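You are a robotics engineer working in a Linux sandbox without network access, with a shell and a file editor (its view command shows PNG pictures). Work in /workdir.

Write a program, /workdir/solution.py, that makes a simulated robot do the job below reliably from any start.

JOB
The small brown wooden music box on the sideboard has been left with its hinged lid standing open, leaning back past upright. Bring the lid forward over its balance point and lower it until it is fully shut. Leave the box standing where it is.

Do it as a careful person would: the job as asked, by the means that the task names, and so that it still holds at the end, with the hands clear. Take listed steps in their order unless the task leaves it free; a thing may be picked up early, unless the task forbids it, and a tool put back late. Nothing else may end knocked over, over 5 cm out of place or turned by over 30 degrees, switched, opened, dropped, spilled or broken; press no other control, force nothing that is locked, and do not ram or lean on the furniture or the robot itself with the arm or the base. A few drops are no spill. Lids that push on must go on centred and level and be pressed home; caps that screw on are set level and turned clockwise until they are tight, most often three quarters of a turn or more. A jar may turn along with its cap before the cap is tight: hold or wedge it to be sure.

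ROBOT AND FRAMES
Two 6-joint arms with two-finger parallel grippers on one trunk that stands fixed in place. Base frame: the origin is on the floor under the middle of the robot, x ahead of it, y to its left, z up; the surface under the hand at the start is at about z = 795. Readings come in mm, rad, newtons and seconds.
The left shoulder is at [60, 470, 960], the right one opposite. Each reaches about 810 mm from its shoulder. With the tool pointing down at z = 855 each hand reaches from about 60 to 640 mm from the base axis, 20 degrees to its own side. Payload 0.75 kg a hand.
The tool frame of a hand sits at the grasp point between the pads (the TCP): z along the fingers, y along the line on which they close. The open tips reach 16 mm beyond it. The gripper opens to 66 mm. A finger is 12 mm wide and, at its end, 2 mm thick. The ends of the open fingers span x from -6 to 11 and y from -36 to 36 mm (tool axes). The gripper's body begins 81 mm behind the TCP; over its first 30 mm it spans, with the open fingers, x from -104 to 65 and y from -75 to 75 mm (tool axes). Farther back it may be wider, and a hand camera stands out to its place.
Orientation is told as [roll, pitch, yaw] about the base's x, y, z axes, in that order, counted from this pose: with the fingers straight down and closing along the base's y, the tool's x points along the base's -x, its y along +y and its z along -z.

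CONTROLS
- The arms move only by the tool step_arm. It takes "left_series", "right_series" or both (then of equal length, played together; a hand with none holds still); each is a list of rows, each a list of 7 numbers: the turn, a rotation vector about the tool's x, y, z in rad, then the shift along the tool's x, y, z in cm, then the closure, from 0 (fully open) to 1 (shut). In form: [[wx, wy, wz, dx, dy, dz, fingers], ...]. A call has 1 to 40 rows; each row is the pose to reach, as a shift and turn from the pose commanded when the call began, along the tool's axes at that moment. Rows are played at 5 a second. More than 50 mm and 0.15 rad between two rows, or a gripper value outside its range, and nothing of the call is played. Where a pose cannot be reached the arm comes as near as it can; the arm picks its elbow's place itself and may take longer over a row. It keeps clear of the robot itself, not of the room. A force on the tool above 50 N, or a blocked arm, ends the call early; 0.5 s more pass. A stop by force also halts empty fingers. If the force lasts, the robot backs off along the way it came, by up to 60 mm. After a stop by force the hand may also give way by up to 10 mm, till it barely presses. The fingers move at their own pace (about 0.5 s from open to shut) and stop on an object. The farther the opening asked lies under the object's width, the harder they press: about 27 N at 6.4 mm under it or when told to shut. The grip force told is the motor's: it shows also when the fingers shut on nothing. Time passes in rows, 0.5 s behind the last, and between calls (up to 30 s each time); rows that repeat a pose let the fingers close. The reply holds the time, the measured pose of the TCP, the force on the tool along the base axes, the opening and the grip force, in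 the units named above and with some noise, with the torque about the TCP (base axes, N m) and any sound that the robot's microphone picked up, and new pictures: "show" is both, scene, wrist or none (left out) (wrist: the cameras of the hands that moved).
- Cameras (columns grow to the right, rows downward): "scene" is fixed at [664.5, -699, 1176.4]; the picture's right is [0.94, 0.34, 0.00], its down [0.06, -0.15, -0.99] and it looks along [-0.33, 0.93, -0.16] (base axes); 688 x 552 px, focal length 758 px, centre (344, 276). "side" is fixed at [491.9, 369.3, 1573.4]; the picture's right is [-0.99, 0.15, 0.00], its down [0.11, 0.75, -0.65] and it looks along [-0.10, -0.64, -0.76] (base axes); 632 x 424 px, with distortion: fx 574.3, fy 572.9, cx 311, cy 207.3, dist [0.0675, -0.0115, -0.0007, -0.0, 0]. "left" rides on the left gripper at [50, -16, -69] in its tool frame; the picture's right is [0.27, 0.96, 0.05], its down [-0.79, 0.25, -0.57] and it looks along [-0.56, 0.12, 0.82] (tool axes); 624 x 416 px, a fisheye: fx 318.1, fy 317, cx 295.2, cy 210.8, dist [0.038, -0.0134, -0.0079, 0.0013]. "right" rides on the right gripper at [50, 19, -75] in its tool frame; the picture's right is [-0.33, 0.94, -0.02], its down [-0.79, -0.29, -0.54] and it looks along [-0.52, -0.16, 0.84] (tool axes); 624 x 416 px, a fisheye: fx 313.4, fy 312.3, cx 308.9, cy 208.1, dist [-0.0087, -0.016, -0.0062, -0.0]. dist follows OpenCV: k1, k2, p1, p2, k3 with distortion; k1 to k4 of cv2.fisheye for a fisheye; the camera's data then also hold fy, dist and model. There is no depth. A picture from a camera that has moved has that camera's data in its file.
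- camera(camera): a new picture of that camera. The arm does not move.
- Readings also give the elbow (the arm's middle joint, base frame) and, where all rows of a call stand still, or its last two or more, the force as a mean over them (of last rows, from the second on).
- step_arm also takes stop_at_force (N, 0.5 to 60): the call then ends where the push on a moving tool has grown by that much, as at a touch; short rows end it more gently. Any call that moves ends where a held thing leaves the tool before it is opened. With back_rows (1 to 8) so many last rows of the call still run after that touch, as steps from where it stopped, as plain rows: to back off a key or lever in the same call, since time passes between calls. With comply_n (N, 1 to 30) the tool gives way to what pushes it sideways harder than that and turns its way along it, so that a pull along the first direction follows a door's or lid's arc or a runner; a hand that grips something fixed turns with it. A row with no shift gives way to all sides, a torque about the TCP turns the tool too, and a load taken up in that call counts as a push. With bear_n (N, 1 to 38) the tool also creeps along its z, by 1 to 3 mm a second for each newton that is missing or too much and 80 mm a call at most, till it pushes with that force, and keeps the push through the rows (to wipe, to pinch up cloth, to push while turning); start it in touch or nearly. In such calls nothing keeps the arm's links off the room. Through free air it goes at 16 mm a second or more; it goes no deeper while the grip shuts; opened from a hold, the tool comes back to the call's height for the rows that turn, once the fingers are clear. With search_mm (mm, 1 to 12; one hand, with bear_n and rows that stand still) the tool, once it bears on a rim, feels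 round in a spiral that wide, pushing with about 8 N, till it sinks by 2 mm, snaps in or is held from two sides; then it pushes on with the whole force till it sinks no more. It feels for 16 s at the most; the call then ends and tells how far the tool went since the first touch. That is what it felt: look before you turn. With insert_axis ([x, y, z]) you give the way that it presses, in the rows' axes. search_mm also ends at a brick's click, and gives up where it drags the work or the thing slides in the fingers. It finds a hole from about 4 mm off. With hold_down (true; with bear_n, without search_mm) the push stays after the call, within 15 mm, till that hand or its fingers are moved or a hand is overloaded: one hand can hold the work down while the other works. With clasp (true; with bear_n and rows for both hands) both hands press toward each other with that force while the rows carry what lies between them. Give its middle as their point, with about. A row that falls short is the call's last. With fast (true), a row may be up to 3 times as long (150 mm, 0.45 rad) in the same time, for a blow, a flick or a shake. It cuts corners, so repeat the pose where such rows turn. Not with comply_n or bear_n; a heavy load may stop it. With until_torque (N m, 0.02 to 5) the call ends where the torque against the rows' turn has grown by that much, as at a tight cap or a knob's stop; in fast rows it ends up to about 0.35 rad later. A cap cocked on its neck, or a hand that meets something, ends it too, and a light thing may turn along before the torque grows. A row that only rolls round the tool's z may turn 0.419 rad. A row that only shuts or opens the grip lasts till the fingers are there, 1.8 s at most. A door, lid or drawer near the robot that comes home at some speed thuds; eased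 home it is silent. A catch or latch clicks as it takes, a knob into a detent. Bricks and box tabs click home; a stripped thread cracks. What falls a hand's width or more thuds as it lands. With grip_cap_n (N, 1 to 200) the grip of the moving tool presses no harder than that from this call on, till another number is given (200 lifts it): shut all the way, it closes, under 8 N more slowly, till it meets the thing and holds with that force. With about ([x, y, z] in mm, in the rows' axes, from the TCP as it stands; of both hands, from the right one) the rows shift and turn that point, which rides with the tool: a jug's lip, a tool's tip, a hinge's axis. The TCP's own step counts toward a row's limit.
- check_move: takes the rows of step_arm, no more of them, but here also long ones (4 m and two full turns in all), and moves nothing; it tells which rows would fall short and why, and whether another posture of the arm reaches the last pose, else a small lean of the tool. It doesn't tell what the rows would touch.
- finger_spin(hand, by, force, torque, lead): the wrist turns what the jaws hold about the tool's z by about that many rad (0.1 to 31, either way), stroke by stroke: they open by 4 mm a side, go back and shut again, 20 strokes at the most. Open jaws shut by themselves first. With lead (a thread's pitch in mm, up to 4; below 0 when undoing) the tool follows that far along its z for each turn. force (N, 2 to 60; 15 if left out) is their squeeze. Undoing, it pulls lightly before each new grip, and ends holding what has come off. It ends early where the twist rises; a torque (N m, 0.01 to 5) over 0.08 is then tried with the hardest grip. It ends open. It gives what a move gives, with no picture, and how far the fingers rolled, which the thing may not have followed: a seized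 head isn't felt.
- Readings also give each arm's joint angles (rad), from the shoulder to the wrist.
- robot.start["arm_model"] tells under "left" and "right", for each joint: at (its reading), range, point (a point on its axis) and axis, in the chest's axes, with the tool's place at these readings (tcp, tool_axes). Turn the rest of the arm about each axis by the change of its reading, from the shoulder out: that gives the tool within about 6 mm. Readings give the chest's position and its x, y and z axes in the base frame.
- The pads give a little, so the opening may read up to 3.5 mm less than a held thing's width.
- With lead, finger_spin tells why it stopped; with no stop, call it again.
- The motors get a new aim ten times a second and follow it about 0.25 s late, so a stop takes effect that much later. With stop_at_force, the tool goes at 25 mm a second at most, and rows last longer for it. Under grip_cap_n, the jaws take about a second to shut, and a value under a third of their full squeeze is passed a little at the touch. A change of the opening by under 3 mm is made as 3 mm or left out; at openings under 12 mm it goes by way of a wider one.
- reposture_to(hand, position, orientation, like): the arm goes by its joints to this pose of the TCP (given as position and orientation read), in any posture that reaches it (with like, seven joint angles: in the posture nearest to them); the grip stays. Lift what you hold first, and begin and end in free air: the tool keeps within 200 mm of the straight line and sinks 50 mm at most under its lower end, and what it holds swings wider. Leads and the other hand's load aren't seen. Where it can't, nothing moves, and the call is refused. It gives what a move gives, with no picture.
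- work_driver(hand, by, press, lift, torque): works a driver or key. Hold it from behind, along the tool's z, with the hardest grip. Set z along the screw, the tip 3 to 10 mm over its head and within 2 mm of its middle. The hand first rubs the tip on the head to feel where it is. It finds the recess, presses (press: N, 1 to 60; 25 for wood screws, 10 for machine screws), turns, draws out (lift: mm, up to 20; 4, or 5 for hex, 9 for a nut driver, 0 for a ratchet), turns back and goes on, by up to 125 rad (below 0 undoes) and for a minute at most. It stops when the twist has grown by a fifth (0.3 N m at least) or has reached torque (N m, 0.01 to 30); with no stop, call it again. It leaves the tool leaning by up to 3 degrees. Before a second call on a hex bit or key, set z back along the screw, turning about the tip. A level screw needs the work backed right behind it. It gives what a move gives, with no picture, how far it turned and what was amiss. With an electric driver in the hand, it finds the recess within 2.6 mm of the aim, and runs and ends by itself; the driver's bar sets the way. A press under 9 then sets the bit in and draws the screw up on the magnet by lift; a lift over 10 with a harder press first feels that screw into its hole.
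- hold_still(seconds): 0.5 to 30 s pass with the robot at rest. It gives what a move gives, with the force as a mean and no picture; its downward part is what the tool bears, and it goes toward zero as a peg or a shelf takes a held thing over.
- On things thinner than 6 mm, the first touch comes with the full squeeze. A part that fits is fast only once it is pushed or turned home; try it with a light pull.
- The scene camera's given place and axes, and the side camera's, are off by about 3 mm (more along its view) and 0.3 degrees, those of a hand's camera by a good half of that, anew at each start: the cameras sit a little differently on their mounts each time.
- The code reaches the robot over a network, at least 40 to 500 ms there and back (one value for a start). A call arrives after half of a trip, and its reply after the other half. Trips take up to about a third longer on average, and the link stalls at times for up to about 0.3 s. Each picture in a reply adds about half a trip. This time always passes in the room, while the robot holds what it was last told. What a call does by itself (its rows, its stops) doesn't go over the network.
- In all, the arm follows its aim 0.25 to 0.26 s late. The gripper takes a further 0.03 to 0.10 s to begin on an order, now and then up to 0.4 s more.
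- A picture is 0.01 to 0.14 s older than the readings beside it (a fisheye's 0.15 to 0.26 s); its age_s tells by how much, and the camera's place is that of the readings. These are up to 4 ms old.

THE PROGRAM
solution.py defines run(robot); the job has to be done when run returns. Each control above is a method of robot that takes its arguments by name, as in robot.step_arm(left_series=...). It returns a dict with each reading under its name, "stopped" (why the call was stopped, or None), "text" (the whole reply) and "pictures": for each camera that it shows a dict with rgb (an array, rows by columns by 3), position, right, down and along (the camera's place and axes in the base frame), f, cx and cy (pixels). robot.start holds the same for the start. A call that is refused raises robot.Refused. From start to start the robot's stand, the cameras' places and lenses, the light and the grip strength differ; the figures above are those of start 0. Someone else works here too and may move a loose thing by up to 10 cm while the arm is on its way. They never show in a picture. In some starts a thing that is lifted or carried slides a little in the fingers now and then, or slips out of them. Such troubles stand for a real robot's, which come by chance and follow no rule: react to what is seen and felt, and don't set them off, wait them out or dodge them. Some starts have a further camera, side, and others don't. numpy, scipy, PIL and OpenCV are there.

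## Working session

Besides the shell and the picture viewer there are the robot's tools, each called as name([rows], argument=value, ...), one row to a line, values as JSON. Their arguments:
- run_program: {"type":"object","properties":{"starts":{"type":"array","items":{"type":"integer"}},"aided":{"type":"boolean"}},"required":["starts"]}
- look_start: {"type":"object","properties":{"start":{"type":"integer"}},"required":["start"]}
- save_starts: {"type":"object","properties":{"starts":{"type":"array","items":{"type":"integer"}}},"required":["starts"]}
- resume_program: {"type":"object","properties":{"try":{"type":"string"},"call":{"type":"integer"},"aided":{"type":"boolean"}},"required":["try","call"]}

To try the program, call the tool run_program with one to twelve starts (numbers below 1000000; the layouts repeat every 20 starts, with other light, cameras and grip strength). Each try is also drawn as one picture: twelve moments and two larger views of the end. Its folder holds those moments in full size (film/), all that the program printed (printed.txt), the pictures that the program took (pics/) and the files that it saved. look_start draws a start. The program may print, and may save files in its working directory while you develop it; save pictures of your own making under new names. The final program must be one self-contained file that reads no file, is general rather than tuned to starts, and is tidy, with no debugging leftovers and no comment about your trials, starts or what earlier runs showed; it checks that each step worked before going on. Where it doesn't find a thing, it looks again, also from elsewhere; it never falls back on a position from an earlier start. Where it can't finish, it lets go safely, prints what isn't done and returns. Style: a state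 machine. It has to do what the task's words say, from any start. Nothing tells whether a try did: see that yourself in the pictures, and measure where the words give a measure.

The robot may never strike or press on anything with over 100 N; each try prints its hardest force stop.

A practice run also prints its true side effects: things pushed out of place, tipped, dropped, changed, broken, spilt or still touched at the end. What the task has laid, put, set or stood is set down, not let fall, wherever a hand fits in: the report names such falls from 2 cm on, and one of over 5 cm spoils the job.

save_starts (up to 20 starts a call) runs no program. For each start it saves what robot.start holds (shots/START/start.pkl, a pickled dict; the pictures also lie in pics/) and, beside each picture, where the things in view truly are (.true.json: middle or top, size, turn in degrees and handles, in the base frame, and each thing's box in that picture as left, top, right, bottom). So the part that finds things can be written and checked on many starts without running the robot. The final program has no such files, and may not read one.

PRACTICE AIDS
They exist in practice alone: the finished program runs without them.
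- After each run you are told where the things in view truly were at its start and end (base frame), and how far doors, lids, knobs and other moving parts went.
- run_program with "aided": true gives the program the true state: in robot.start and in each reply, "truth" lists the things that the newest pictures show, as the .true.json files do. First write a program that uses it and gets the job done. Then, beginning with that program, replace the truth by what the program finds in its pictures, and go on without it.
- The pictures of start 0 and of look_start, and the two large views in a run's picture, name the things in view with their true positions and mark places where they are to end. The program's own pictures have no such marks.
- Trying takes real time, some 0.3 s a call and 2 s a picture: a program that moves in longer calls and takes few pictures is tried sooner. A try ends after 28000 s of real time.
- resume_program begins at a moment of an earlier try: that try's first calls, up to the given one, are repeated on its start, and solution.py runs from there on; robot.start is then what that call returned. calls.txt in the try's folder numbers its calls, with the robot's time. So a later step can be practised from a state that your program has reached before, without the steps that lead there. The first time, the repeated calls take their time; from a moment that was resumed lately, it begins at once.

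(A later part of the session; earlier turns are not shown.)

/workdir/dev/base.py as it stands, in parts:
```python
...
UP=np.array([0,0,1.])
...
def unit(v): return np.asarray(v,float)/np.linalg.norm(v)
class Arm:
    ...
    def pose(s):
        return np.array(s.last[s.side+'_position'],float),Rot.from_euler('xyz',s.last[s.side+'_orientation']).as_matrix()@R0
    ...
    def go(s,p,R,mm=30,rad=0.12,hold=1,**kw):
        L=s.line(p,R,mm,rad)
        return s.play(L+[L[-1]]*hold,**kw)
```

run_program(starts=[0,1,5,8,22,27,36,53], aided=true)

```text
start 0: the program ran to its end; ended at 21 s after 5 calls; force stops 0; side effects: the hand isn't clear of music box lid; picture: runs/003_start0/film.png
truly, at the start (base frame, mm): music box lid middle [566.0, -66.0, 927.0], turned to 100.0 degrees (shut 0.0, open 100.0); music box crank middle [491.0, -143.0, 824.0], turned to 0.0 degrees (shut 0.0, open 360.0); music box drum middle [525.0, -51.0, 847.0], turned to 0.0 degrees (shut 0.0, open 360.0); music box middle [509.0, -45.0, 835.0], turned -111.0 degrees; framed print middle [620.0, 316.0, 901.0], turned -59.0 degrees; east sideboard drawer middle [466.0, -100.0, 677.0], slid to 0.0 (shut 0.0, open 297.0)
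truly, at the end (base frame, mm): music box lid middle [522.0, -49.0, 917.0], turned to 44.7 degrees (shut 0.0, open 100.0); music box crank middle [491.0, -143.0, 824.0], turned to 0.0 degrees (shut 0.0, open 360.0); music box drum middle [525.0, -51.0, 847.0], turned to 0.0 degrees (shut 0.0, open 360.0); music box middle [509.0, -45.0, 835.0], turned -111.0 degrees; east sideboard drawer middle [466.0, -100.0, 677.0], slid to 0.0 (shut 0.0, open 297.0); framed print middle [620.0, 316.0, 901.0], turned -59.0 degrees
truly, parts that move: music box lid turns from 0 (shut) to 100 (open) degrees: 100 at the start, 44.7 to 100 on the way, 44.7 at the end; music box crank turns from 0 (shut) to 360 (open) degrees: 0 at the start, 0 to 0 on the way, 0 at the end; music box drum turns from 0 (shut) to 360 (open) degrees: 0 at the start, 0 to 0 on the way, 0 at the end; east sideboard drawer slides from 0 (shut) to 297 (open) mm: 0 at the start, 0 to 0 on the way, 0 at the end
t 3.5 p [ 531.2 -172.1 1032.6] err [-2.5 -0.5  2. ] [ 0.  -0.1 -0.1] F [-19.5, -6.6, -5.5] gap 66.1 0.1 lid 100.0 [509.0, -45.0, 835.0] []
t 7.0 p [ 547.4 -118.1  963.2] err [-0.8 -2.9  1.3] [-0.2  0.1  0.1] F [-19.2, -9.8, -1.5] gap 66.1 0.0 lid 100.0 [509.0, -45.0, 835.0] []
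t 11.4 p [499.8 -97.6 940. ] err [  2.2  -1.2 -13.5] [-0.8  1.1  0.2] F [16.7, 11.1, -2.2] gap 66.1 0.2 lid 80.9 [509.0, -45.0, 835.0] []
t 15.8 p [466.7 -82.6 924.2] err [3.5 1.  7.2] [ 0.8 -0.3 -0.2] F [4.7, 1.6, 3.6] gap 66.1 0.1 lid 54.1 [509.0, -45.0, 835.0] []
t 20.2 p [ 428.3 -103.8  943.7] err [  1.1   0.7 -10.9] [-0.8  0.4 -0. ] F [11.9, 12.1, -6.6] gap 66.1 0.0 lid 44.7 [509.0, -45.0, 835.0] []

start 1: the program ran to its end; ended at 22 s after 5 calls; force stops 0; side effects: none; picture: runs/003_start1/film.png
truly, at the start (base frame, mm): music box lid middle [539.0, 41.0, 846.0], turned to 100.0 degrees (shut 0.0, open 100.0); framed print middle [523.0, 405.0, 821.0], turned -47.0 degrees; music box drum middle [500.0, 54.0, 772.0], turned to 0.0 degrees (shut 0.0, open 360.0); music box middle [485.0, 60.0, 762.0], turned -110.0 degrees; music box crank middle [469.0, -32.0, 751.0], turned to 0.0 degrees (shut 0.0, open 360.0)
truly, at the end (base frame, mm): music box lid middle [504.0, 53.0, 842.0], turned to 54.8 degrees (shut 0.0, open 100.0); music box crank middle [469.0, -32.0, 751.0], turned to -0.0 degrees (shut 0.0, open 360.0); music box drum middle [500.0, 54.0, 772.0], turned to -0.0 degrees (shut 0.0, open 360.0); music box middle [485.0, 60.0, 762.0], turned -110.0 degrees; framed print middle [523.0, 405.0, 821.0], turned -47.0 degrees
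truly, parts that move: music box lid turns from 0 (shut) to 100 (open) degrees: 100 at the start, 54.8 to 100 on the way, 54.8 at the end; music box drum turns from 0 (shut) to 360 (open) degrees: 0 at the start, 0 to 0 on the way, -0 at the end; music box crank turns from 0 (shut) to 360 (open) degrees: 0 at the start, 0 to 0 on the way, -0 at the end
t 3.5 p [506.1 -62.1 948.9] err [-3.3 -0.4  1.3] [ 0.1  0.3 -0.1] F [-19.3, -10.6, -1.7] gap 66.1 0.0 lid 100.0 [485.0, 60.0, 762.0] []
t 7.3 p [521.2  -5.5 881.9] err [-2.2 -0.2  3. ] [-0.   0.5  0.2] F [-19.2, -17.3, 1.9] gap 66.1 0.0 lid 100.0 [485.0, 60.0, 762.0] []
t 11.8 p [476.5   9.2 852. ] err [  0.4  -2.6 -19.3] [-1.3  1.3 -0.3] F [16.4, 17.2, -6.4] gap 66.1 0.0 lid 88.0 [485.0, 60.0, 762.0] []
t 16.4 p [446.2  24.9 846.6] err [2.3 1.4 9.2] [ 1.  -0.3 -0. ] F [3.5, 2.8, 5.4] gap 66.1 0.1 lid 63.0 [485.0, 60.0, 762.0] []
t 21.1 p [4.089e+02 7.000e-01 8.592e+02] err [  0.8  -1.6 -15.9] [-0.8  0.9 -0. ] F [10.2, 14.1, -9.3] gap 66.1 0.1 lid 54.8 [485.0, 60.0, 762.0] []

start 5: the program ran to its end; ended at 19 s after 5 calls; force stops 0; side effects: the hand isn't clear of music box lid; picture: runs/003_start5/film.png
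truly, at the start (base frame, mm): music box lid middle [510.0, 60.0, 836.0], turned to 100.0 degrees (shut 0.0, open 100.0); framed print middle [510.0, 349.0, 814.0], turned -79.0 degrees; music box drum middle [480.0, 36.0, 765.0], turned to 0.0 degrees (shut 0.0, open 360.0); music box middle [467.0, 26.0, 755.0], turned -52.0 degrees; music box crank middle [534.0, -33.0, 745.0], turned to 0.0 degrees (shut 0.0, open 360.0); preserve jar lid middle [646.0, -262.0, 806.0], turned 78.0 degrees; preserve jar middle [646.0, -262.0, 765.0], turned 78.0 degrees; east sideboard drawer middle [438.0, -28.0, 615.0], slid to 0.0 (shut 0.0, open 266.0)
truly, at the end (base frame, mm): music box lid middle [474.0, 31.0, 824.0], turned to 37.8 degrees (shut 0.0, open 100.0); music box drum middle [480.0, 36.0, 765.0], turned to -0.0 degrees (shut 0.0, open 360.0); music box middle [467.0, 26.0, 755.0], turned -52.0 degrees; music box crank middle [534.0, -33.0, 745.0], turned to 0.0 degrees (shut 0.0, open 360.0); east sideboard drawer middle [438.0, -28.0, 615.0], slid to 0.0 (shut 0.0, open 266.0); framed print middle [510.0, 349.0, 814.0], turned -79.0 degrees; preserve jar lid middle [646.0, -262.0, 806.0], turned 78.0 degrees; preserve jar middle [646.0, -262.0, 765.0], turned 78.0 degrees
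truly, parts that move: music box lid turns from 0 (shut) to 100 (open) degrees: 100 at the start, 37.8 to 100 on the way, 37.8 at the end; music box drum turns from 0 (shut) to 360 (open) degrees: 0 at the start, 0 to 0 on the way, -0 at the end; music box crank turns from 0 (shut) to 360 (open) degrees: 0 at the start, 0 to 0 on the way, 0 at the end; east sideboard drawer slides from 0 (shut) to 266 (open) mm: 0 at the start, 0 to 0 on the way, 0 at the end
t 3.1 p [449.9 142.4 945.3] err [-0.9 -2.6  8.7] [-0.4 -0.6 -0.2] F [1.2, -1.7, 7.1] gap 66.1 0.0 lid 100.0 [467.0, 26.0, 755.0] []
t 6.4 p [481.   96.6 873.4] err [-1.1  0.7  5.5] [ 0. -0.  0.] F [-10.9, 8.8, 3.7] gap 66.1 0.1 lid 100.0 [467.0, 26.0, 755.0] []
t 10.7 p [447.6  64.8 869.6] err [ 3.3 -1.   8.9] [-0.8 -0.5  0.2] F [0.1, 2.0, 3.6] gap 66.1 0.1 lid 78.5 [467.0, 26.0, 755.0] []
t 14.9 p [420.3  47.6 832.9] err [1.9 2.4 4.7] [-0.1  0.   0.2] F [-5.1, 12.2, 6.1] gap 66.1 0.0 lid 46.9 [467.0, 26.0, 755.0] []
t 19.1 p [378.9  56.  853.1] err [  1.3   2.1 -12.7] [1.2 0.5 0.2] F [7.6, -12.3, -10.0] gap 66.1 0.0 lid 37.8 [467.0, 26.0, 755.0] []

start 8: the program ran to its end; ended at 20 s after 5 calls; force stops 0; side effects: the hand isn't clear of music box lid; picture: runs/003_start8/film.png
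truly, at the start (base frame, mm): music box lid middle [540.0, 91.0, 905.0], turned to 100.0 degrees (shut 0.0, open 100.0); music box drum middle [511.0, 59.0, 825.0], turned to 0.0 degrees (shut 0.0, open 360.0); music box middle [499.0, 47.0, 814.0], turned -43.0 degrees; framed print middle [550.0, 439.0, 877.0], turned -123.0 degrees; music box crank middle [582.0, -8.0, 802.0], turned to 0.0 degrees (shut 0.0, open 360.0); preserve jar lid middle [678.0, 158.0, 889.0], turned 92.0 degrees; preserve jar lid middle [665.0, -153.0, 889.0], turned 2.0 degrees
truly, at the end (base frame, mm): music box lid middle [506.0, 55.0, 892.0], turned to 40.2 degrees (shut 0.0, open 100.0); music box drum middle [511.0, 59.0, 825.0], turned to -0.0 degrees (shut 0.0, open 360.0); music box middle [499.0, 47.0, 814.0], turned -43.0 degrees; music box crank middle [582.0, -8.0, 802.0], turned to 0.0 degrees (shut 0.0, open 360.0); east sideboard drawer middle [465.0, 5.0, 658.0], slid to 0.0 (shut 0.0, open 291.0); preserve jar lid middle [678.0, 158.0, 889.0], turned 92.0 degrees; preserve jar middle [678.0, 158.0, 833.0], turned 92.0 degrees; preserve jar lid middle [665.0, -153.0, 889.0], turned 2.0 degrees; preserve jar middle [665.0, -153.0, 833.0], turned 2.0 degrees; framed print middle [550.0, 439.0, 877.0], turned -123.0 degrees
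truly, parts that move: music box lid turns from 0 (shut) to 100 (open) degrees: 100 at the start, 40.2 to 100 on the way, 40.2 at the end; music box drum turns from 0 (shut) to 360 (open) degrees: 0 at the start, 0 to 0 on the way, -0 at the end; music box crank turns from 0 (shut) to 360 (open) degrees: 0 at the start, 0 to 0 on the way, 0 at the end; east sideboard drawer slides from 0 (shut) to 291 (open) mm: 0 at the start, 0 to 0 on the way, 0 at the end
t 2.9 p [ 463.5  171.1 1014.6] err [-0.7 -0.1  6. ] [-0.2 -0.4 -0.3] F [1.5, -2.3, 8.0] gap 66.0 0.0 lid 100.0 [499.0, 47.0, 814.0] []
t 6.3 p [500.1 130.7 939.2] err [-2.3  3.3 -0.7] [0.3 0.5 0. ] F [-13.4, 9.3, -0.4] gap 66.0 0.0 lid 100.0 [499.0, 47.0, 814.0] []
t 10.6 p [468.   87.9 939.5] err [2.4 0.  8. ] [-0.9 -0.4  0.3] F [2.3, -2.7, 6.1] gap 66.0 0.0 lid 78.4 [499.0, 47.0, 814.0] []
t 14.9 p [439.5  63.7 896.5] err [-1.1  2.7  1.5] [-0.1  0.4  0.1] F [-7.4, 15.3, 3.9] gap 66.0 0.0 lid 45.2 [499.0, 47.0, 814.0] []
t 19.2 p [401.4  63.5 919.4] err [  2.4  -0.  -13.2] [ 1.   0.6 -0.2] F [8.3, -15.9, -6.9] gap 66.0 0.1 lid 40.2 [499.0, 47.0, 814.0] []

start 22: the program ran to its end; ended at 18 s after 5 calls; force stops 0; side effects: the hand isn't clear of music box lid; picture: runs/003_start22/film.png
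truly, at the start (base frame, mm): music box lid middle [485.0, -51.0, 944.0], turned to 100.0 degrees (shut 0.0, open 100.0); music box crank middle [372.0, -67.0, 838.0], turned to -0.0 degrees (shut 0.0, open 360.0); music box drum middle [461.0, -12.0, 862.0], turned to 0.0 degrees (shut 0.0, open 360.0); music box middle [451.0, 3.0, 850.0], turned -148.0 degrees; framed print middle [581.0, 358.0, 917.0], turned -114.0 degrees; juice bottle middle [671.0, 139.0, 941.0], turned 30.0 degrees; east sideboard drawer middle [421.0, -44.0, 692.0], slid to 0.0 (shut 0.0, open 299.0)
truly, at the end (base frame, mm): music box lid middle [456.0, -5.0, 929.0], turned to 38.3 degrees (shut 0.0, open 100.0); music box crank middle [372.0, -67.0, 838.0], turned to -0.0 degrees (shut 0.0, open 360.0); music box drum middle [461.0, -12.0, 862.0], turned to -0.0 degrees (shut 0.0, open 360.0); music box middle [451.0, 3.0, 850.0], turned -148.0 degrees; east sideboard drawer middle [421.0, -44.0, 692.0], slid to 0.0 (shut 0.0, open 299.0); juice bottle middle [671.0, 139.0, 941.0], turned 30.0 degrees; framed print middle [581.0, 358.0, 917.0], turned -114.0 degrees
truly, parts that move: music box lid turns from 0 (shut) to 100 (open) degrees: 100 at the start, 38.3 to 100 on the way, 38.3 at the end; music box crank turns from 0 (shut) to 360 (open) degrees: -0 at the start, -0 to -0 on the way, -0 at the end; music box drum turns from 0 (shut) to 360 (open) degrees: 0 at the start, 0 to 0 on the way, -0 at the end; east sideboard drawer slides from 0 (shut) to 299 (open) mm: 0 at the start, 0 to 0 on the way, 0 at the end
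t 2.6 p [ 391.6 -117.5 1042.2] err [ 1.2 -0.9 -8.3] [-0.7  1.   0. ] F [9.3, 12.1, 3.2] gap 66.0 0.0 lid 100.0 [451.0, 3.0, 850.0] []
t 5.7 p [435.3 -84.1 983.6] err [-1.4 -2.8  1.8] [0.1 0.3 0. ] F [-8.5, -8.7, 0.3] gap 66.0 0.0 lid 100.0 [451.0, 3.0, 850.0] []
t 9.7 p [407.4 -35.2 975.1] err [ 0.5 -2.6  2.3] [ 0.2  0.  -0.3] F [-5.3, -14.4, -1.4] gap 66.0 0.1 lid 81.7 [451.0, 3.0, 850.0] []
t 13.7 p [ 3.872e+02 -6.000e-01  9.366e+02] err [ 0.6 -1.   2.5] [ 0.3  0.2 -0.1] F [-5.0, -17.9, 1.0] gap 66.0 0.1 lid 45.8 [451.0, 3.0, 850.0] []
t 17.8 p [346.2   5.4 952.5] err [  0.8  -0.8 -19.3] [-2.   0.3 -0.1] F [0.6, -0.6, -7.8] gap 66.0 0.1 lid 38.3 [451.0, 3.0, 850.0] []

start 27: the program ran to its end; ended at 17 s after 5 calls; force stops 0; side effects: the hand isn't clear of music box lid; picture: runs/003_start27/film.png
truly, at the start (base frame, mm): music box lid middle [498.0, -52.0, 831.0], turned to 100.0 degrees (shut 0.0, open 100.0); music box crank middle [433.0, -126.0, 739.0], turned to 0.0 degrees (shut 0.0, open 360.0); music box drum middle [460.0, -40.0, 759.0], turned to 0.0 degrees (shut 0.0, open 360.0); music box middle [445.0, -35.0, 749.0], turned -107.0 degrees; framed print middle [527.0, 290.0, 810.0], turned -38.0 degrees
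truly, at the end (base frame, mm): music box lid middle [480.0, -46.0, 832.0], turned to 78.0 degrees (shut 0.0, open 100.0); music box crank middle [433.0, -126.0, 739.0], turned to -0.0 degrees (shut 0.0, open 360.0); music box drum middle [460.0, -40.0, 759.0], turned to -0.0 degrees (shut 0.0, open 360.0); music box middle [445.0, -35.0, 749.0], turned -107.0 degrees; framed print middle [527.0, 290.0, 810.0], turned -38.0 degrees
truly, parts that move: music box lid turns from 0 (shut) to 100 (open) degrees: 100 at the start, 78 to 100 on the way, 78 at the end; music box crank turns from 0 (shut) to 360 (open) degrees: 0 at the start, 0 to 0 on the way, -0 at the end; music box drum turns from 0 (shut) to 360 (open) degrees: 0 at the start, 0 to 0 on the way, -0 at the end
t 3.5 p [ 472.3 -154.   933.7] err [-2.   0.   3.1] [-0.1 -0.3 -0.1] F [-14.6, -5.1, -0.6] gap 66.0 0.1 lid 100.0 [445.0, -35.0, 749.0] []
t 6.8 p [484.  -99.1 864.8] err [-1.3 -2.2  2.9] [-0.   0.1  0. ] F [-11.6, -8.2, 4.6] gap 66.0 0.2 lid 100.0 [445.0, -35.0, 749.0] []
t 11.1 p [439.4 -84.3 843. ] err [  1.   -1.6 -11.5] [-0.8  0.9 -0.2] F [12.0, 8.8, -8.1] gap 66.0 0.1 lid 83.6 [445.0, -35.0, 749.0] []
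t 12.8 p [435.3 -82.1 841.1] err [28.9 -9.1 19.5] [ 4.7 20.2 -0.4] F [11.3, 7.3, -8.0] gap 66.0 0.0 lid 79.8 [445.0, -35.0, 749.0] []
t 17.0 p [ 412.6 -106.8  886.9] err [ 40.9 -10.7  27.6] [ 4.6 19.8 -0.1] F [9.6, 9.0, -7.8] gap 66.0 0.1 lid 78.0 [445.0, -35.0, 749.0] []

start 36: the program ran to its end; ended at 20 s after 5 calls; force stops 0; side effects: the hand isn't clear of music box lid; picture: runs/003_start36/film.png
truly, at the start (base frame, mm): music box lid middle [540.0, 181.0, 953.0], turned to 100.0 degrees (shut 0.0, open 100.0); music box drum middle [509.0, 147.0, 871.0], turned to 0.0 degrees (shut 0.0, open 360.0); music box middle [497.0, 134.0, 860.0], turned -42.0 degrees; lid middle [642.0, 348.0, 987.0], turned 46.0 degrees; framed print middle [545.0, 516.0, 929.0], turned -37.0 degrees; coffee jar middle [642.0, 348.0, 909.0], turned 46.0 degrees; music box crank middle [586.0, 78.0, 848.0], turned to 0.0 degrees (shut 0.0, open 360.0); east sideboard drawer middle [474.0, 66.0, 701.0], slid to 0.0 (shut 0.0, open 303.0)
truly, at the end (base frame, mm): music box lid middle [503.0, 140.0, 936.0], turned to 35.8 degrees (shut 0.0, open 100.0); music box drum middle [509.0, 147.0, 871.0], turned to -0.0 degrees (shut 0.0, open 360.0); music box middle [497.0, 134.0, 860.0], turned -42.0 degrees; music box crank middle [586.0, 78.0, 848.0], turned to 0.0 degrees (shut 0.0, open 360.0); east sideboard drawer middle [474.0, 66.0, 701.0], slid to 0.0 (shut 0.0, open 303.0); lid middle [642.0, 348.0, 987.0], turned 46.0 degrees; coffee jar middle [642.0, 348.0, 909.0], turned 46.0 degrees; framed print middle [545.0, 516.0, 929.0], turned -37.0 degrees
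truly, parts that move: music box lid turns from 0 (shut) to 100 (open) degrees: 100 at the start, 35.8 to 100 on the way, 35.8 at the end; music box drum turns from 0 (shut) to 360 (open) degrees: 0 at the start, 0 to 0 on the way, -0 at the end; music box crank turns from 0 (shut) to 360 (open) degrees: 0 at the start, 0 to 0 on the way, 0 at the end; east sideboard drawer slides from 0 (shut) to 303 (open) mm: 0 at the start, 0 to 0 on the way, 0 at the end
t 2.9 p [ 458.1  263.2 1067.8] err [-1.4 -0.3  7.3] [-0.4 -0.2 -0.2] F [0.8, 0.0, 7.0] gap 66.0 0.1 lid 100.0 [497.0, 134.0, 860.0] []
t 6.4 p [495.3 223.2 992.3] err [-3.   3.   0.5] [ 0.1  0.5 -0.1] F [-12.0, 6.0, -0.8] gap 66.0 0.0 lid 100.0 [497.0, 134.0, 860.0] []
t 10.8 p [461.9 179.2 979.3] err [ 2.3  1.8 -3.4] [0.5 0.2 0.2] F [10.4, -7.9, 2.1] gap 66.0 0.0 lid 75.2 [497.0, 134.0, 860.0] []
t 15.2 p [436.2 148.8 949.9] err [2.9 0.4 6.4] [-0.7 -0.6  0. ] F [2.5, 0.3, 6.4] gap 66.0 0.1 lid 41.5 [497.0, 134.0, 860.0] []
t 19.6 p [392.6 149.1 971.7] err [ 0.9 -1.2 -9.5] [0.9 0.1 0.1] F [8.9, -13.2, -4.9] gap 66.0 0.0 lid 35.8 [497.0, 134.0, 860.0] []

start 53: the program ran to its end; ended at 19 s after 5 calls; force stops 0; side effects: the hand isn't clear of music box lid; picture: runs/003_start53/film.png
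truly, at the start (base frame, mm): music box lid middle [527.0, -33.0, 928.0], turned to 100.0 degrees (shut 0.0, open 100.0); music box crank middle [475.0, -133.0, 821.0], turned to -0.0 degrees (shut 0.0, open 360.0); music box drum middle [482.0, -30.0, 845.0], turned to 0.0 degrees (shut 0.0, open 360.0); music box middle [463.0, -29.0, 834.0], turned -94.0 degrees; framed print middle [546.0, 356.0, 899.0], turned -100.0 degrees; east sideboard drawer middle [429.0, -74.0, 675.0], slid to 0.0 (shut 0.0, open 297.0)
truly, at the end (base frame, mm): music box lid middle [481.0, -30.0, 919.0], turned to 48.5 degrees (shut 0.0, open 100.0); music box crank middle [475.0, -133.0, 821.0], turned to -0.0 degrees (shut 0.0, open 360.0); music box drum middle [482.0, -30.0, 845.0], turned to -0.0 degrees (shut 0.0, open 360.0); music box middle [463.0, -29.0, 834.0], turned -94.0 degrees; east sideboard drawer middle [429.0, -74.0, 675.0], slid to 0.0 (shut 0.0, open 297.0); framed print middle [546.0, 356.0, 899.0], turned -100.0 degrees
truly, parts that move: music box lid turns from 0 (shut) to 100 (open) degrees: 100 at the start, 48.5 to 100 on the way, 48.5 at the end; music box crank turns from 0 (shut) to 360 (open) degrees: -0 at the start, -0 to -0 on the way, -0 at the end; music box drum turns from 0 (shut) to 360 (open) degrees: 0 at the start, 0 to 0 on the way, -0 at the end; east sideboard drawer slides from 0 (shut) to 297 (open) mm: 0 at the start, 0 to 0 on the way, 0 at the end
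t 3.8 p [ 526.  -146.2 1035.1] err [-1.2  0.7  1.6] [0.2 0.2 0.1] F [-21.1, -8.1, -5.0] gap 65.9 0.0 lid 100.0 [463.0, -29.0, 834.0] []
t 6.9 p [523.9 -90.4 965.3] err [-0.8 -1.6  0.5] [-0.1  0.3  0.2] F [-18.0, -11.3, -1.6] gap 65.9 0.0 lid 100.0 [463.0, -29.0, 834.0] []
t 11.0 p [469.3 -86.3 943.4] err [  1.6  -0.9 -12.4] [-0.5  1.  -0.1] F [16.7, 9.8, -1.7] gap 65.9 0.0 lid 79.7 [463.0, -29.0, 834.0] []
t 14.6 p [436.9 -84.3 918.1] err [ 7.9 -1.2  1. ] [-0.7  4.6  0.5] F [11.3, 8.0, -5.9] gap 65.9 0.0 lid 50.8 [463.0, -29.0, 834.0] []
t 18.7 p [ 408.7 -112.   955.5] err [8.1 1.6 0.7] [-0.7  4.6  0.6] F [8.7, 10.7, -4.8] gap 65.9 0.1 lid 48.5 [463.0, -29.0, 834.0] []
```

```bash
cd /workdir; python3 -c "
import pickle
for s in (27,53,0):
    L=pickle.load(open(f'runs/003_start{s}/log.pkl','rb'))
    for r in L[3:5]: print(r['stopped'],'\n'.join(l for l in r['text'].split('\n') if not l.startswith('left')),'\n',[k for k in r if not k.startswith(('left_','right_'))],'\n')
"
```

```text
None t: 11.1
right_position: [439.4, -84.3, 843.0]
right_orientation: [-0.445, -0.63, 1.555]
right_ft_force: [12.0, 8.8, -8.1]
right_mean force: [12.12, 7.69, -8.2]
right_wrist_torque: [-0.03, 0.33, 0.35]
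right_finger_gap: 66.0
right_finger_force: 0.1
right_joint angles: [0.766, 0.478, 0.0, 1.869, 1.018, 0.087, -1.63]
right_elbow: [197.8, -338.0, 1199.0]
right joints allow a turn about the tool's z of: [4.887, -1.571]
chest position: [0.0, -0.1, 959.9]
chest axes: [[1.0, 0.0, 0.0], [0.0, 1.0, 0.0], [0.0, 0.0, 1.0]] 
 ['stopped', 'text', 't', "right joints allow a turn about the tool's z of", 'chest position', 'chest axes', 'truth', 'pictures', 'cmd', 'side'] 

None t: 12.8
right_position: [435.3, -82.1, 841.1]
right_orientation: [-0.497, -0.609, 1.586]
right_ft_force: [11.3, 7.3, -8.0]
right_wrist_torque: [0.05, 0.31, 0.32]
right_finger_gap: 66.0
right_finger_force: 0.0
right_joint angles: [0.794, 0.478, 0.0, 1.887, 1.129, 0.024, -1.756]
right_elbow: [193.9, -333.9, 1199.1]
right hand out of reach, approached as far as the arm can: row 4 (row 4: the arm can't take that pose from this posture; short by 5.0 mm and 0.035 rad)
right joints allow a turn about the tool's z of: [6.283, -2.269]
chest position: [0.0, -0.1, 959.9]
chest axes: [[1.0, 0.0, 0.0], [0.0, 1.0, 0.0], [0.0, 0.0, 1.0]] 
 ['stopped', 'text', 't', 'right hand out of reach, approached as far as the arm can', "right joints allow a turn about the tool's z of", 'chest position', 'chest axes', 'truth', 'pictures', 'cmd', 'side'] 

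None t: 11.0
right_position: [469.3, -86.3, 943.4]
right_orientation: [-0.44, -0.639, 1.786]
right_ft_force: [16.7, 9.8, -1.7]
right_mean force: [15.6, 9.98, -1.5]
right_wrist_torque: [-0.16, 0.28, 0.25]
right_finger_gap: 65.9
right_finger_force: 0.0
right_joint angles: [0.641, 0.374, 0.0, 1.642, 0.674, 0.527, -1.484]
right_elbow: [192.0, -371.0, 1218.0]
right joints allow a turn about the tool's z of: [4.538, -1.571]
chest position: [0.3, -0.0, 960.0]
chest axes: [[1.0, 0.0, 0.0], [0.0, 1.0, 0.0], [0.0, 0.0, 1.0]] 
 ['stopped', 'text', 't', "right joints allow a turn about the tool's z of", 'chest position', 'chest axes', 'truth', 'pictures', 'cmd', 'side'] 

None t: 14.6
right_position: [436.9, -84.3, 918.1]
right_orientation: [-0.808, -0.506, 2.004]
right_ft_force: [11.3, 8.0, -5.9]
right_wrist_torque: [0.19, -0.02, 0.27]
right_finger_gap: 65.9
right_finger_force: 0.0
right_joint angles: [0.768, 0.309, 0.0, 1.944, 1.927, 0.082, -2.906]
right_elbow: [166.1, -367.2, 1228.0]
right hand out of reach, approached as far as the arm can: row 14 (row 14: joint 6 at its end (1 is at the shoulder); short by 6.0 mm and 0.035 rad)
right joints allow a turn about the tool's z of: [6.283, -0.175]
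chest position: [0.3, -0.0, 960.0]
chest axes: [[1.0, 0.0, 0.0], [0.0, 1.0, 0.0], [0.0, 0.0, 1.0]] 
 ['stopped', 'text', 't', 'right hand out of reach, approached as far as the arm can', "right joints allow a turn about the tool's z of", 'chest position', 'chest axes', 'truth', 'pictures', 'cmd', 'side'] 

None t: 11.4
right_position: [499.8, -97.6, 940.0]
right_orientation: [-0.442, -0.628, 1.496]
right_ft_force: [16.7, 11.1, -2.2]
right_mean force: [17.35, 10.94, -1.88]
right_wrist_torque: [-0.14, 0.37, 0.03]
right_finger_gap: 66.1
right_finger_force: 0.2
right_joint angles: [0.667, 0.393, 0.0, 1.618, 0.265, 0.4, -0.888]
right_elbow: [194.0, -365.3, 1214.2]
right joints allow a turn about the tool's z of: [3.84, -2.094]
chest position: [-0.2, 0.1, 960.2]
chest axes: [[1.0, 0.0, 0.0], [0.0, 1.0, 0.0], [0.0, 0.0, 1.0]] 
 ['stopped', 'text', 't', "right joints allow a turn about the tool's z of", 'chest position', 'chest axes', 'truth', 'pictures', 'cmd', 'side'] 

None t: 15.8
right_position: [466.7, -82.6, 924.2]
right_orientation: [-0.904, -0.496, 1.74]
right_ft_force: [4.7, 1.6, 3.6]
right_mean force: [4.0, 1.67, 3.8]
right_wrist_torque: [0.16, 0.32, 0.21]
right_finger_gap: 66.1
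right_finger_force: 0.1
right_joint angles: [0.859, 0.372, 0.0, 1.864, -1.787, 0.283, 1.012]
right_elbow: [168.1, -346.0, 1217.9]
right joints allow a turn about the tool's z of: [2.094, -4.014]
chest position: [-0.2, 0.1, 960.2]
chest axes: [[1.0, 0.0, 0.0], [0.0, 1.0, 0.0], [0.0, 0.0, 1.0]] 
 ['stopped', 'text', 't', "right joints allow a turn about the tool's z of", 'chest position', 'chest axes', 'truth', 'pictures', 'cmd', 'side'] 
```

View /workdir/runs/003_start27/film.png

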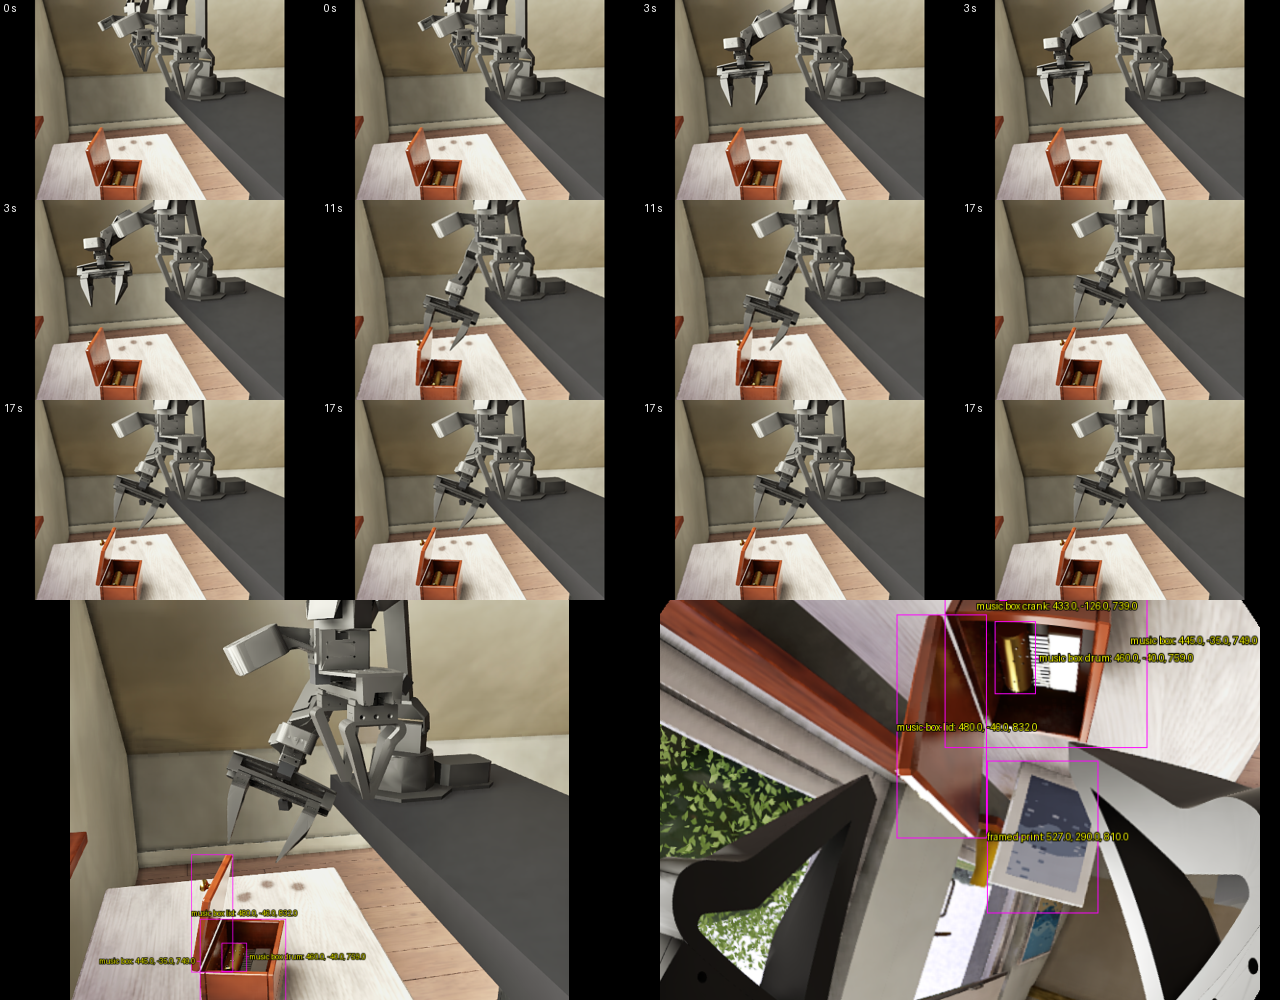

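```bash
cd /workdir; cat dev/base.py > solution.py; cat > dev/aided.py <<'E'
SH={'left':np.array([60,470,960.]),'right':np.array([60,-470,960.])}
def run(robot):
    log=[];looks=[]
    T={t['name']:t for t in robot.start['truth']}
    lid=T['music box lid'];box=T['music box']
    piv=np.array(lid['pivot']);ax=unit(lid['axis']);u=np.cross(UP,ax)
    W,D,H=box['size']
    arms={s:Arm(robot,s,log) for s in SH}
    def look(tag):
        pics={};TT={}
        for c in robot.start['pictures']:
            r=robot.camera(camera=c);pics.update(r['pictures']);TT.update({t['name']:t for t in r['truth']})
        looks.append(dict(tag=tag,pictures=pics,truth=TT,reading={k:v for k,v in log[-1].items() if k not in('pictures','truth')},side=side))
        print('LOOK',tag,TT['music box lid']['now'],TT['music box']['centre'],TT['music box']['yaw'])
        return r
    def r(t): t=np.radians(t);return np.cos(t)*u+np.sin(t)*UP
    def n(t): return r(t+90)
    def tool(side,lean,t=90):
        sg=1 if side=='right' else -1
        e=np.radians(90-lean)
        z=np.cos(e)*sg*ax-np.sin(e)*r(t)
        y=n(t);x=np.cross(y,z)
        if x@(sg*ax)>0: x=-x;y=-y
        return np.c_[x,y,z]
    def tcp(side,R,t,off):
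        sg=1 if side=='right' else -1
        tip=piv+r(t)*(D-23)+n(t)*(8+off)-sg*ax*(W*.29)
        return tip-R[:,2]*16-R[:,1]*np.sign(R[:,1]@-u)*34
    th=lid['now']
    best=[]
    for side in SH:
        for lean in range(10,60,5):
            R=tool(side,lean,85);p=tcp(side,R,th,32)+UP*65
            d=np.linalg.norm(p-200*R[:,2]-SH[side])
            if d<570: break
        best.append((lean,d,side))
    print(best)
    lean,_,side=min(best)
    arm=arms[side]
    c=piv+u*D*.35
    view={}
    for s in SH:
        f=unit((c-SH[s])*[1,1,0]);tilt=np.arctan2(320,340)-np.radians(22)
        z=f*np.sin(tilt)-UP*np.cos(tilt);y=np.cross(UP,f);R=np.c_[np.cross(y,z),y,z]
        view[s]=(c-320*f+340*UP-R@[50,0,-72],R)
        arms[s].go(*view[s],hold=2)
    print(look('survey')['text'])
    bias=np.zeros(3)
    def servo(p,R,mm,tries=2,tol=4):
        nonlocal bias
        for k in range(tries):
            arm.go(p+bias,R,mm=mm,hold=1)
            e=p-arm.pose()[0]
            bias=np.clip(bias+e*.8,-20,20)
            print('   miss',(-e).round(1))
            if np.linalg.norm(e)<tol: break
    R=tool(side,lean,85);p=tcp(side,R,th,32)
    servo(p+UP*65,R,25,1)
    look('hover')
    bias=np.zeros(3)
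    servo(p,R,8)
    look('hook')
    for t in [th-8,80,70,60,50,40,30,20,10]:
        servo(tcp(side,R,t,0),R,4,1)
        if t in(50,10): look('at%d'%t)
    p=tcp(side,R,0,0)+bias
    for k in range(5):
        arm.go(p-UP*4*k,R,mm=2,hold=2)
    look('press')
    arm.go(p+UP*70,R,mm=10)
    arm.go(*view[side],hold=2)
    look('end')
    pickle.dump(dict(start=robot.start,looks=looks),open('looks.pkl','wb'))
E
cat dev/aided.py >> solution.py; sed -i 's/^UP=/np.set_printoptions(suppress=True)\nUP=/' solution.py
```

```text
(no output)
```

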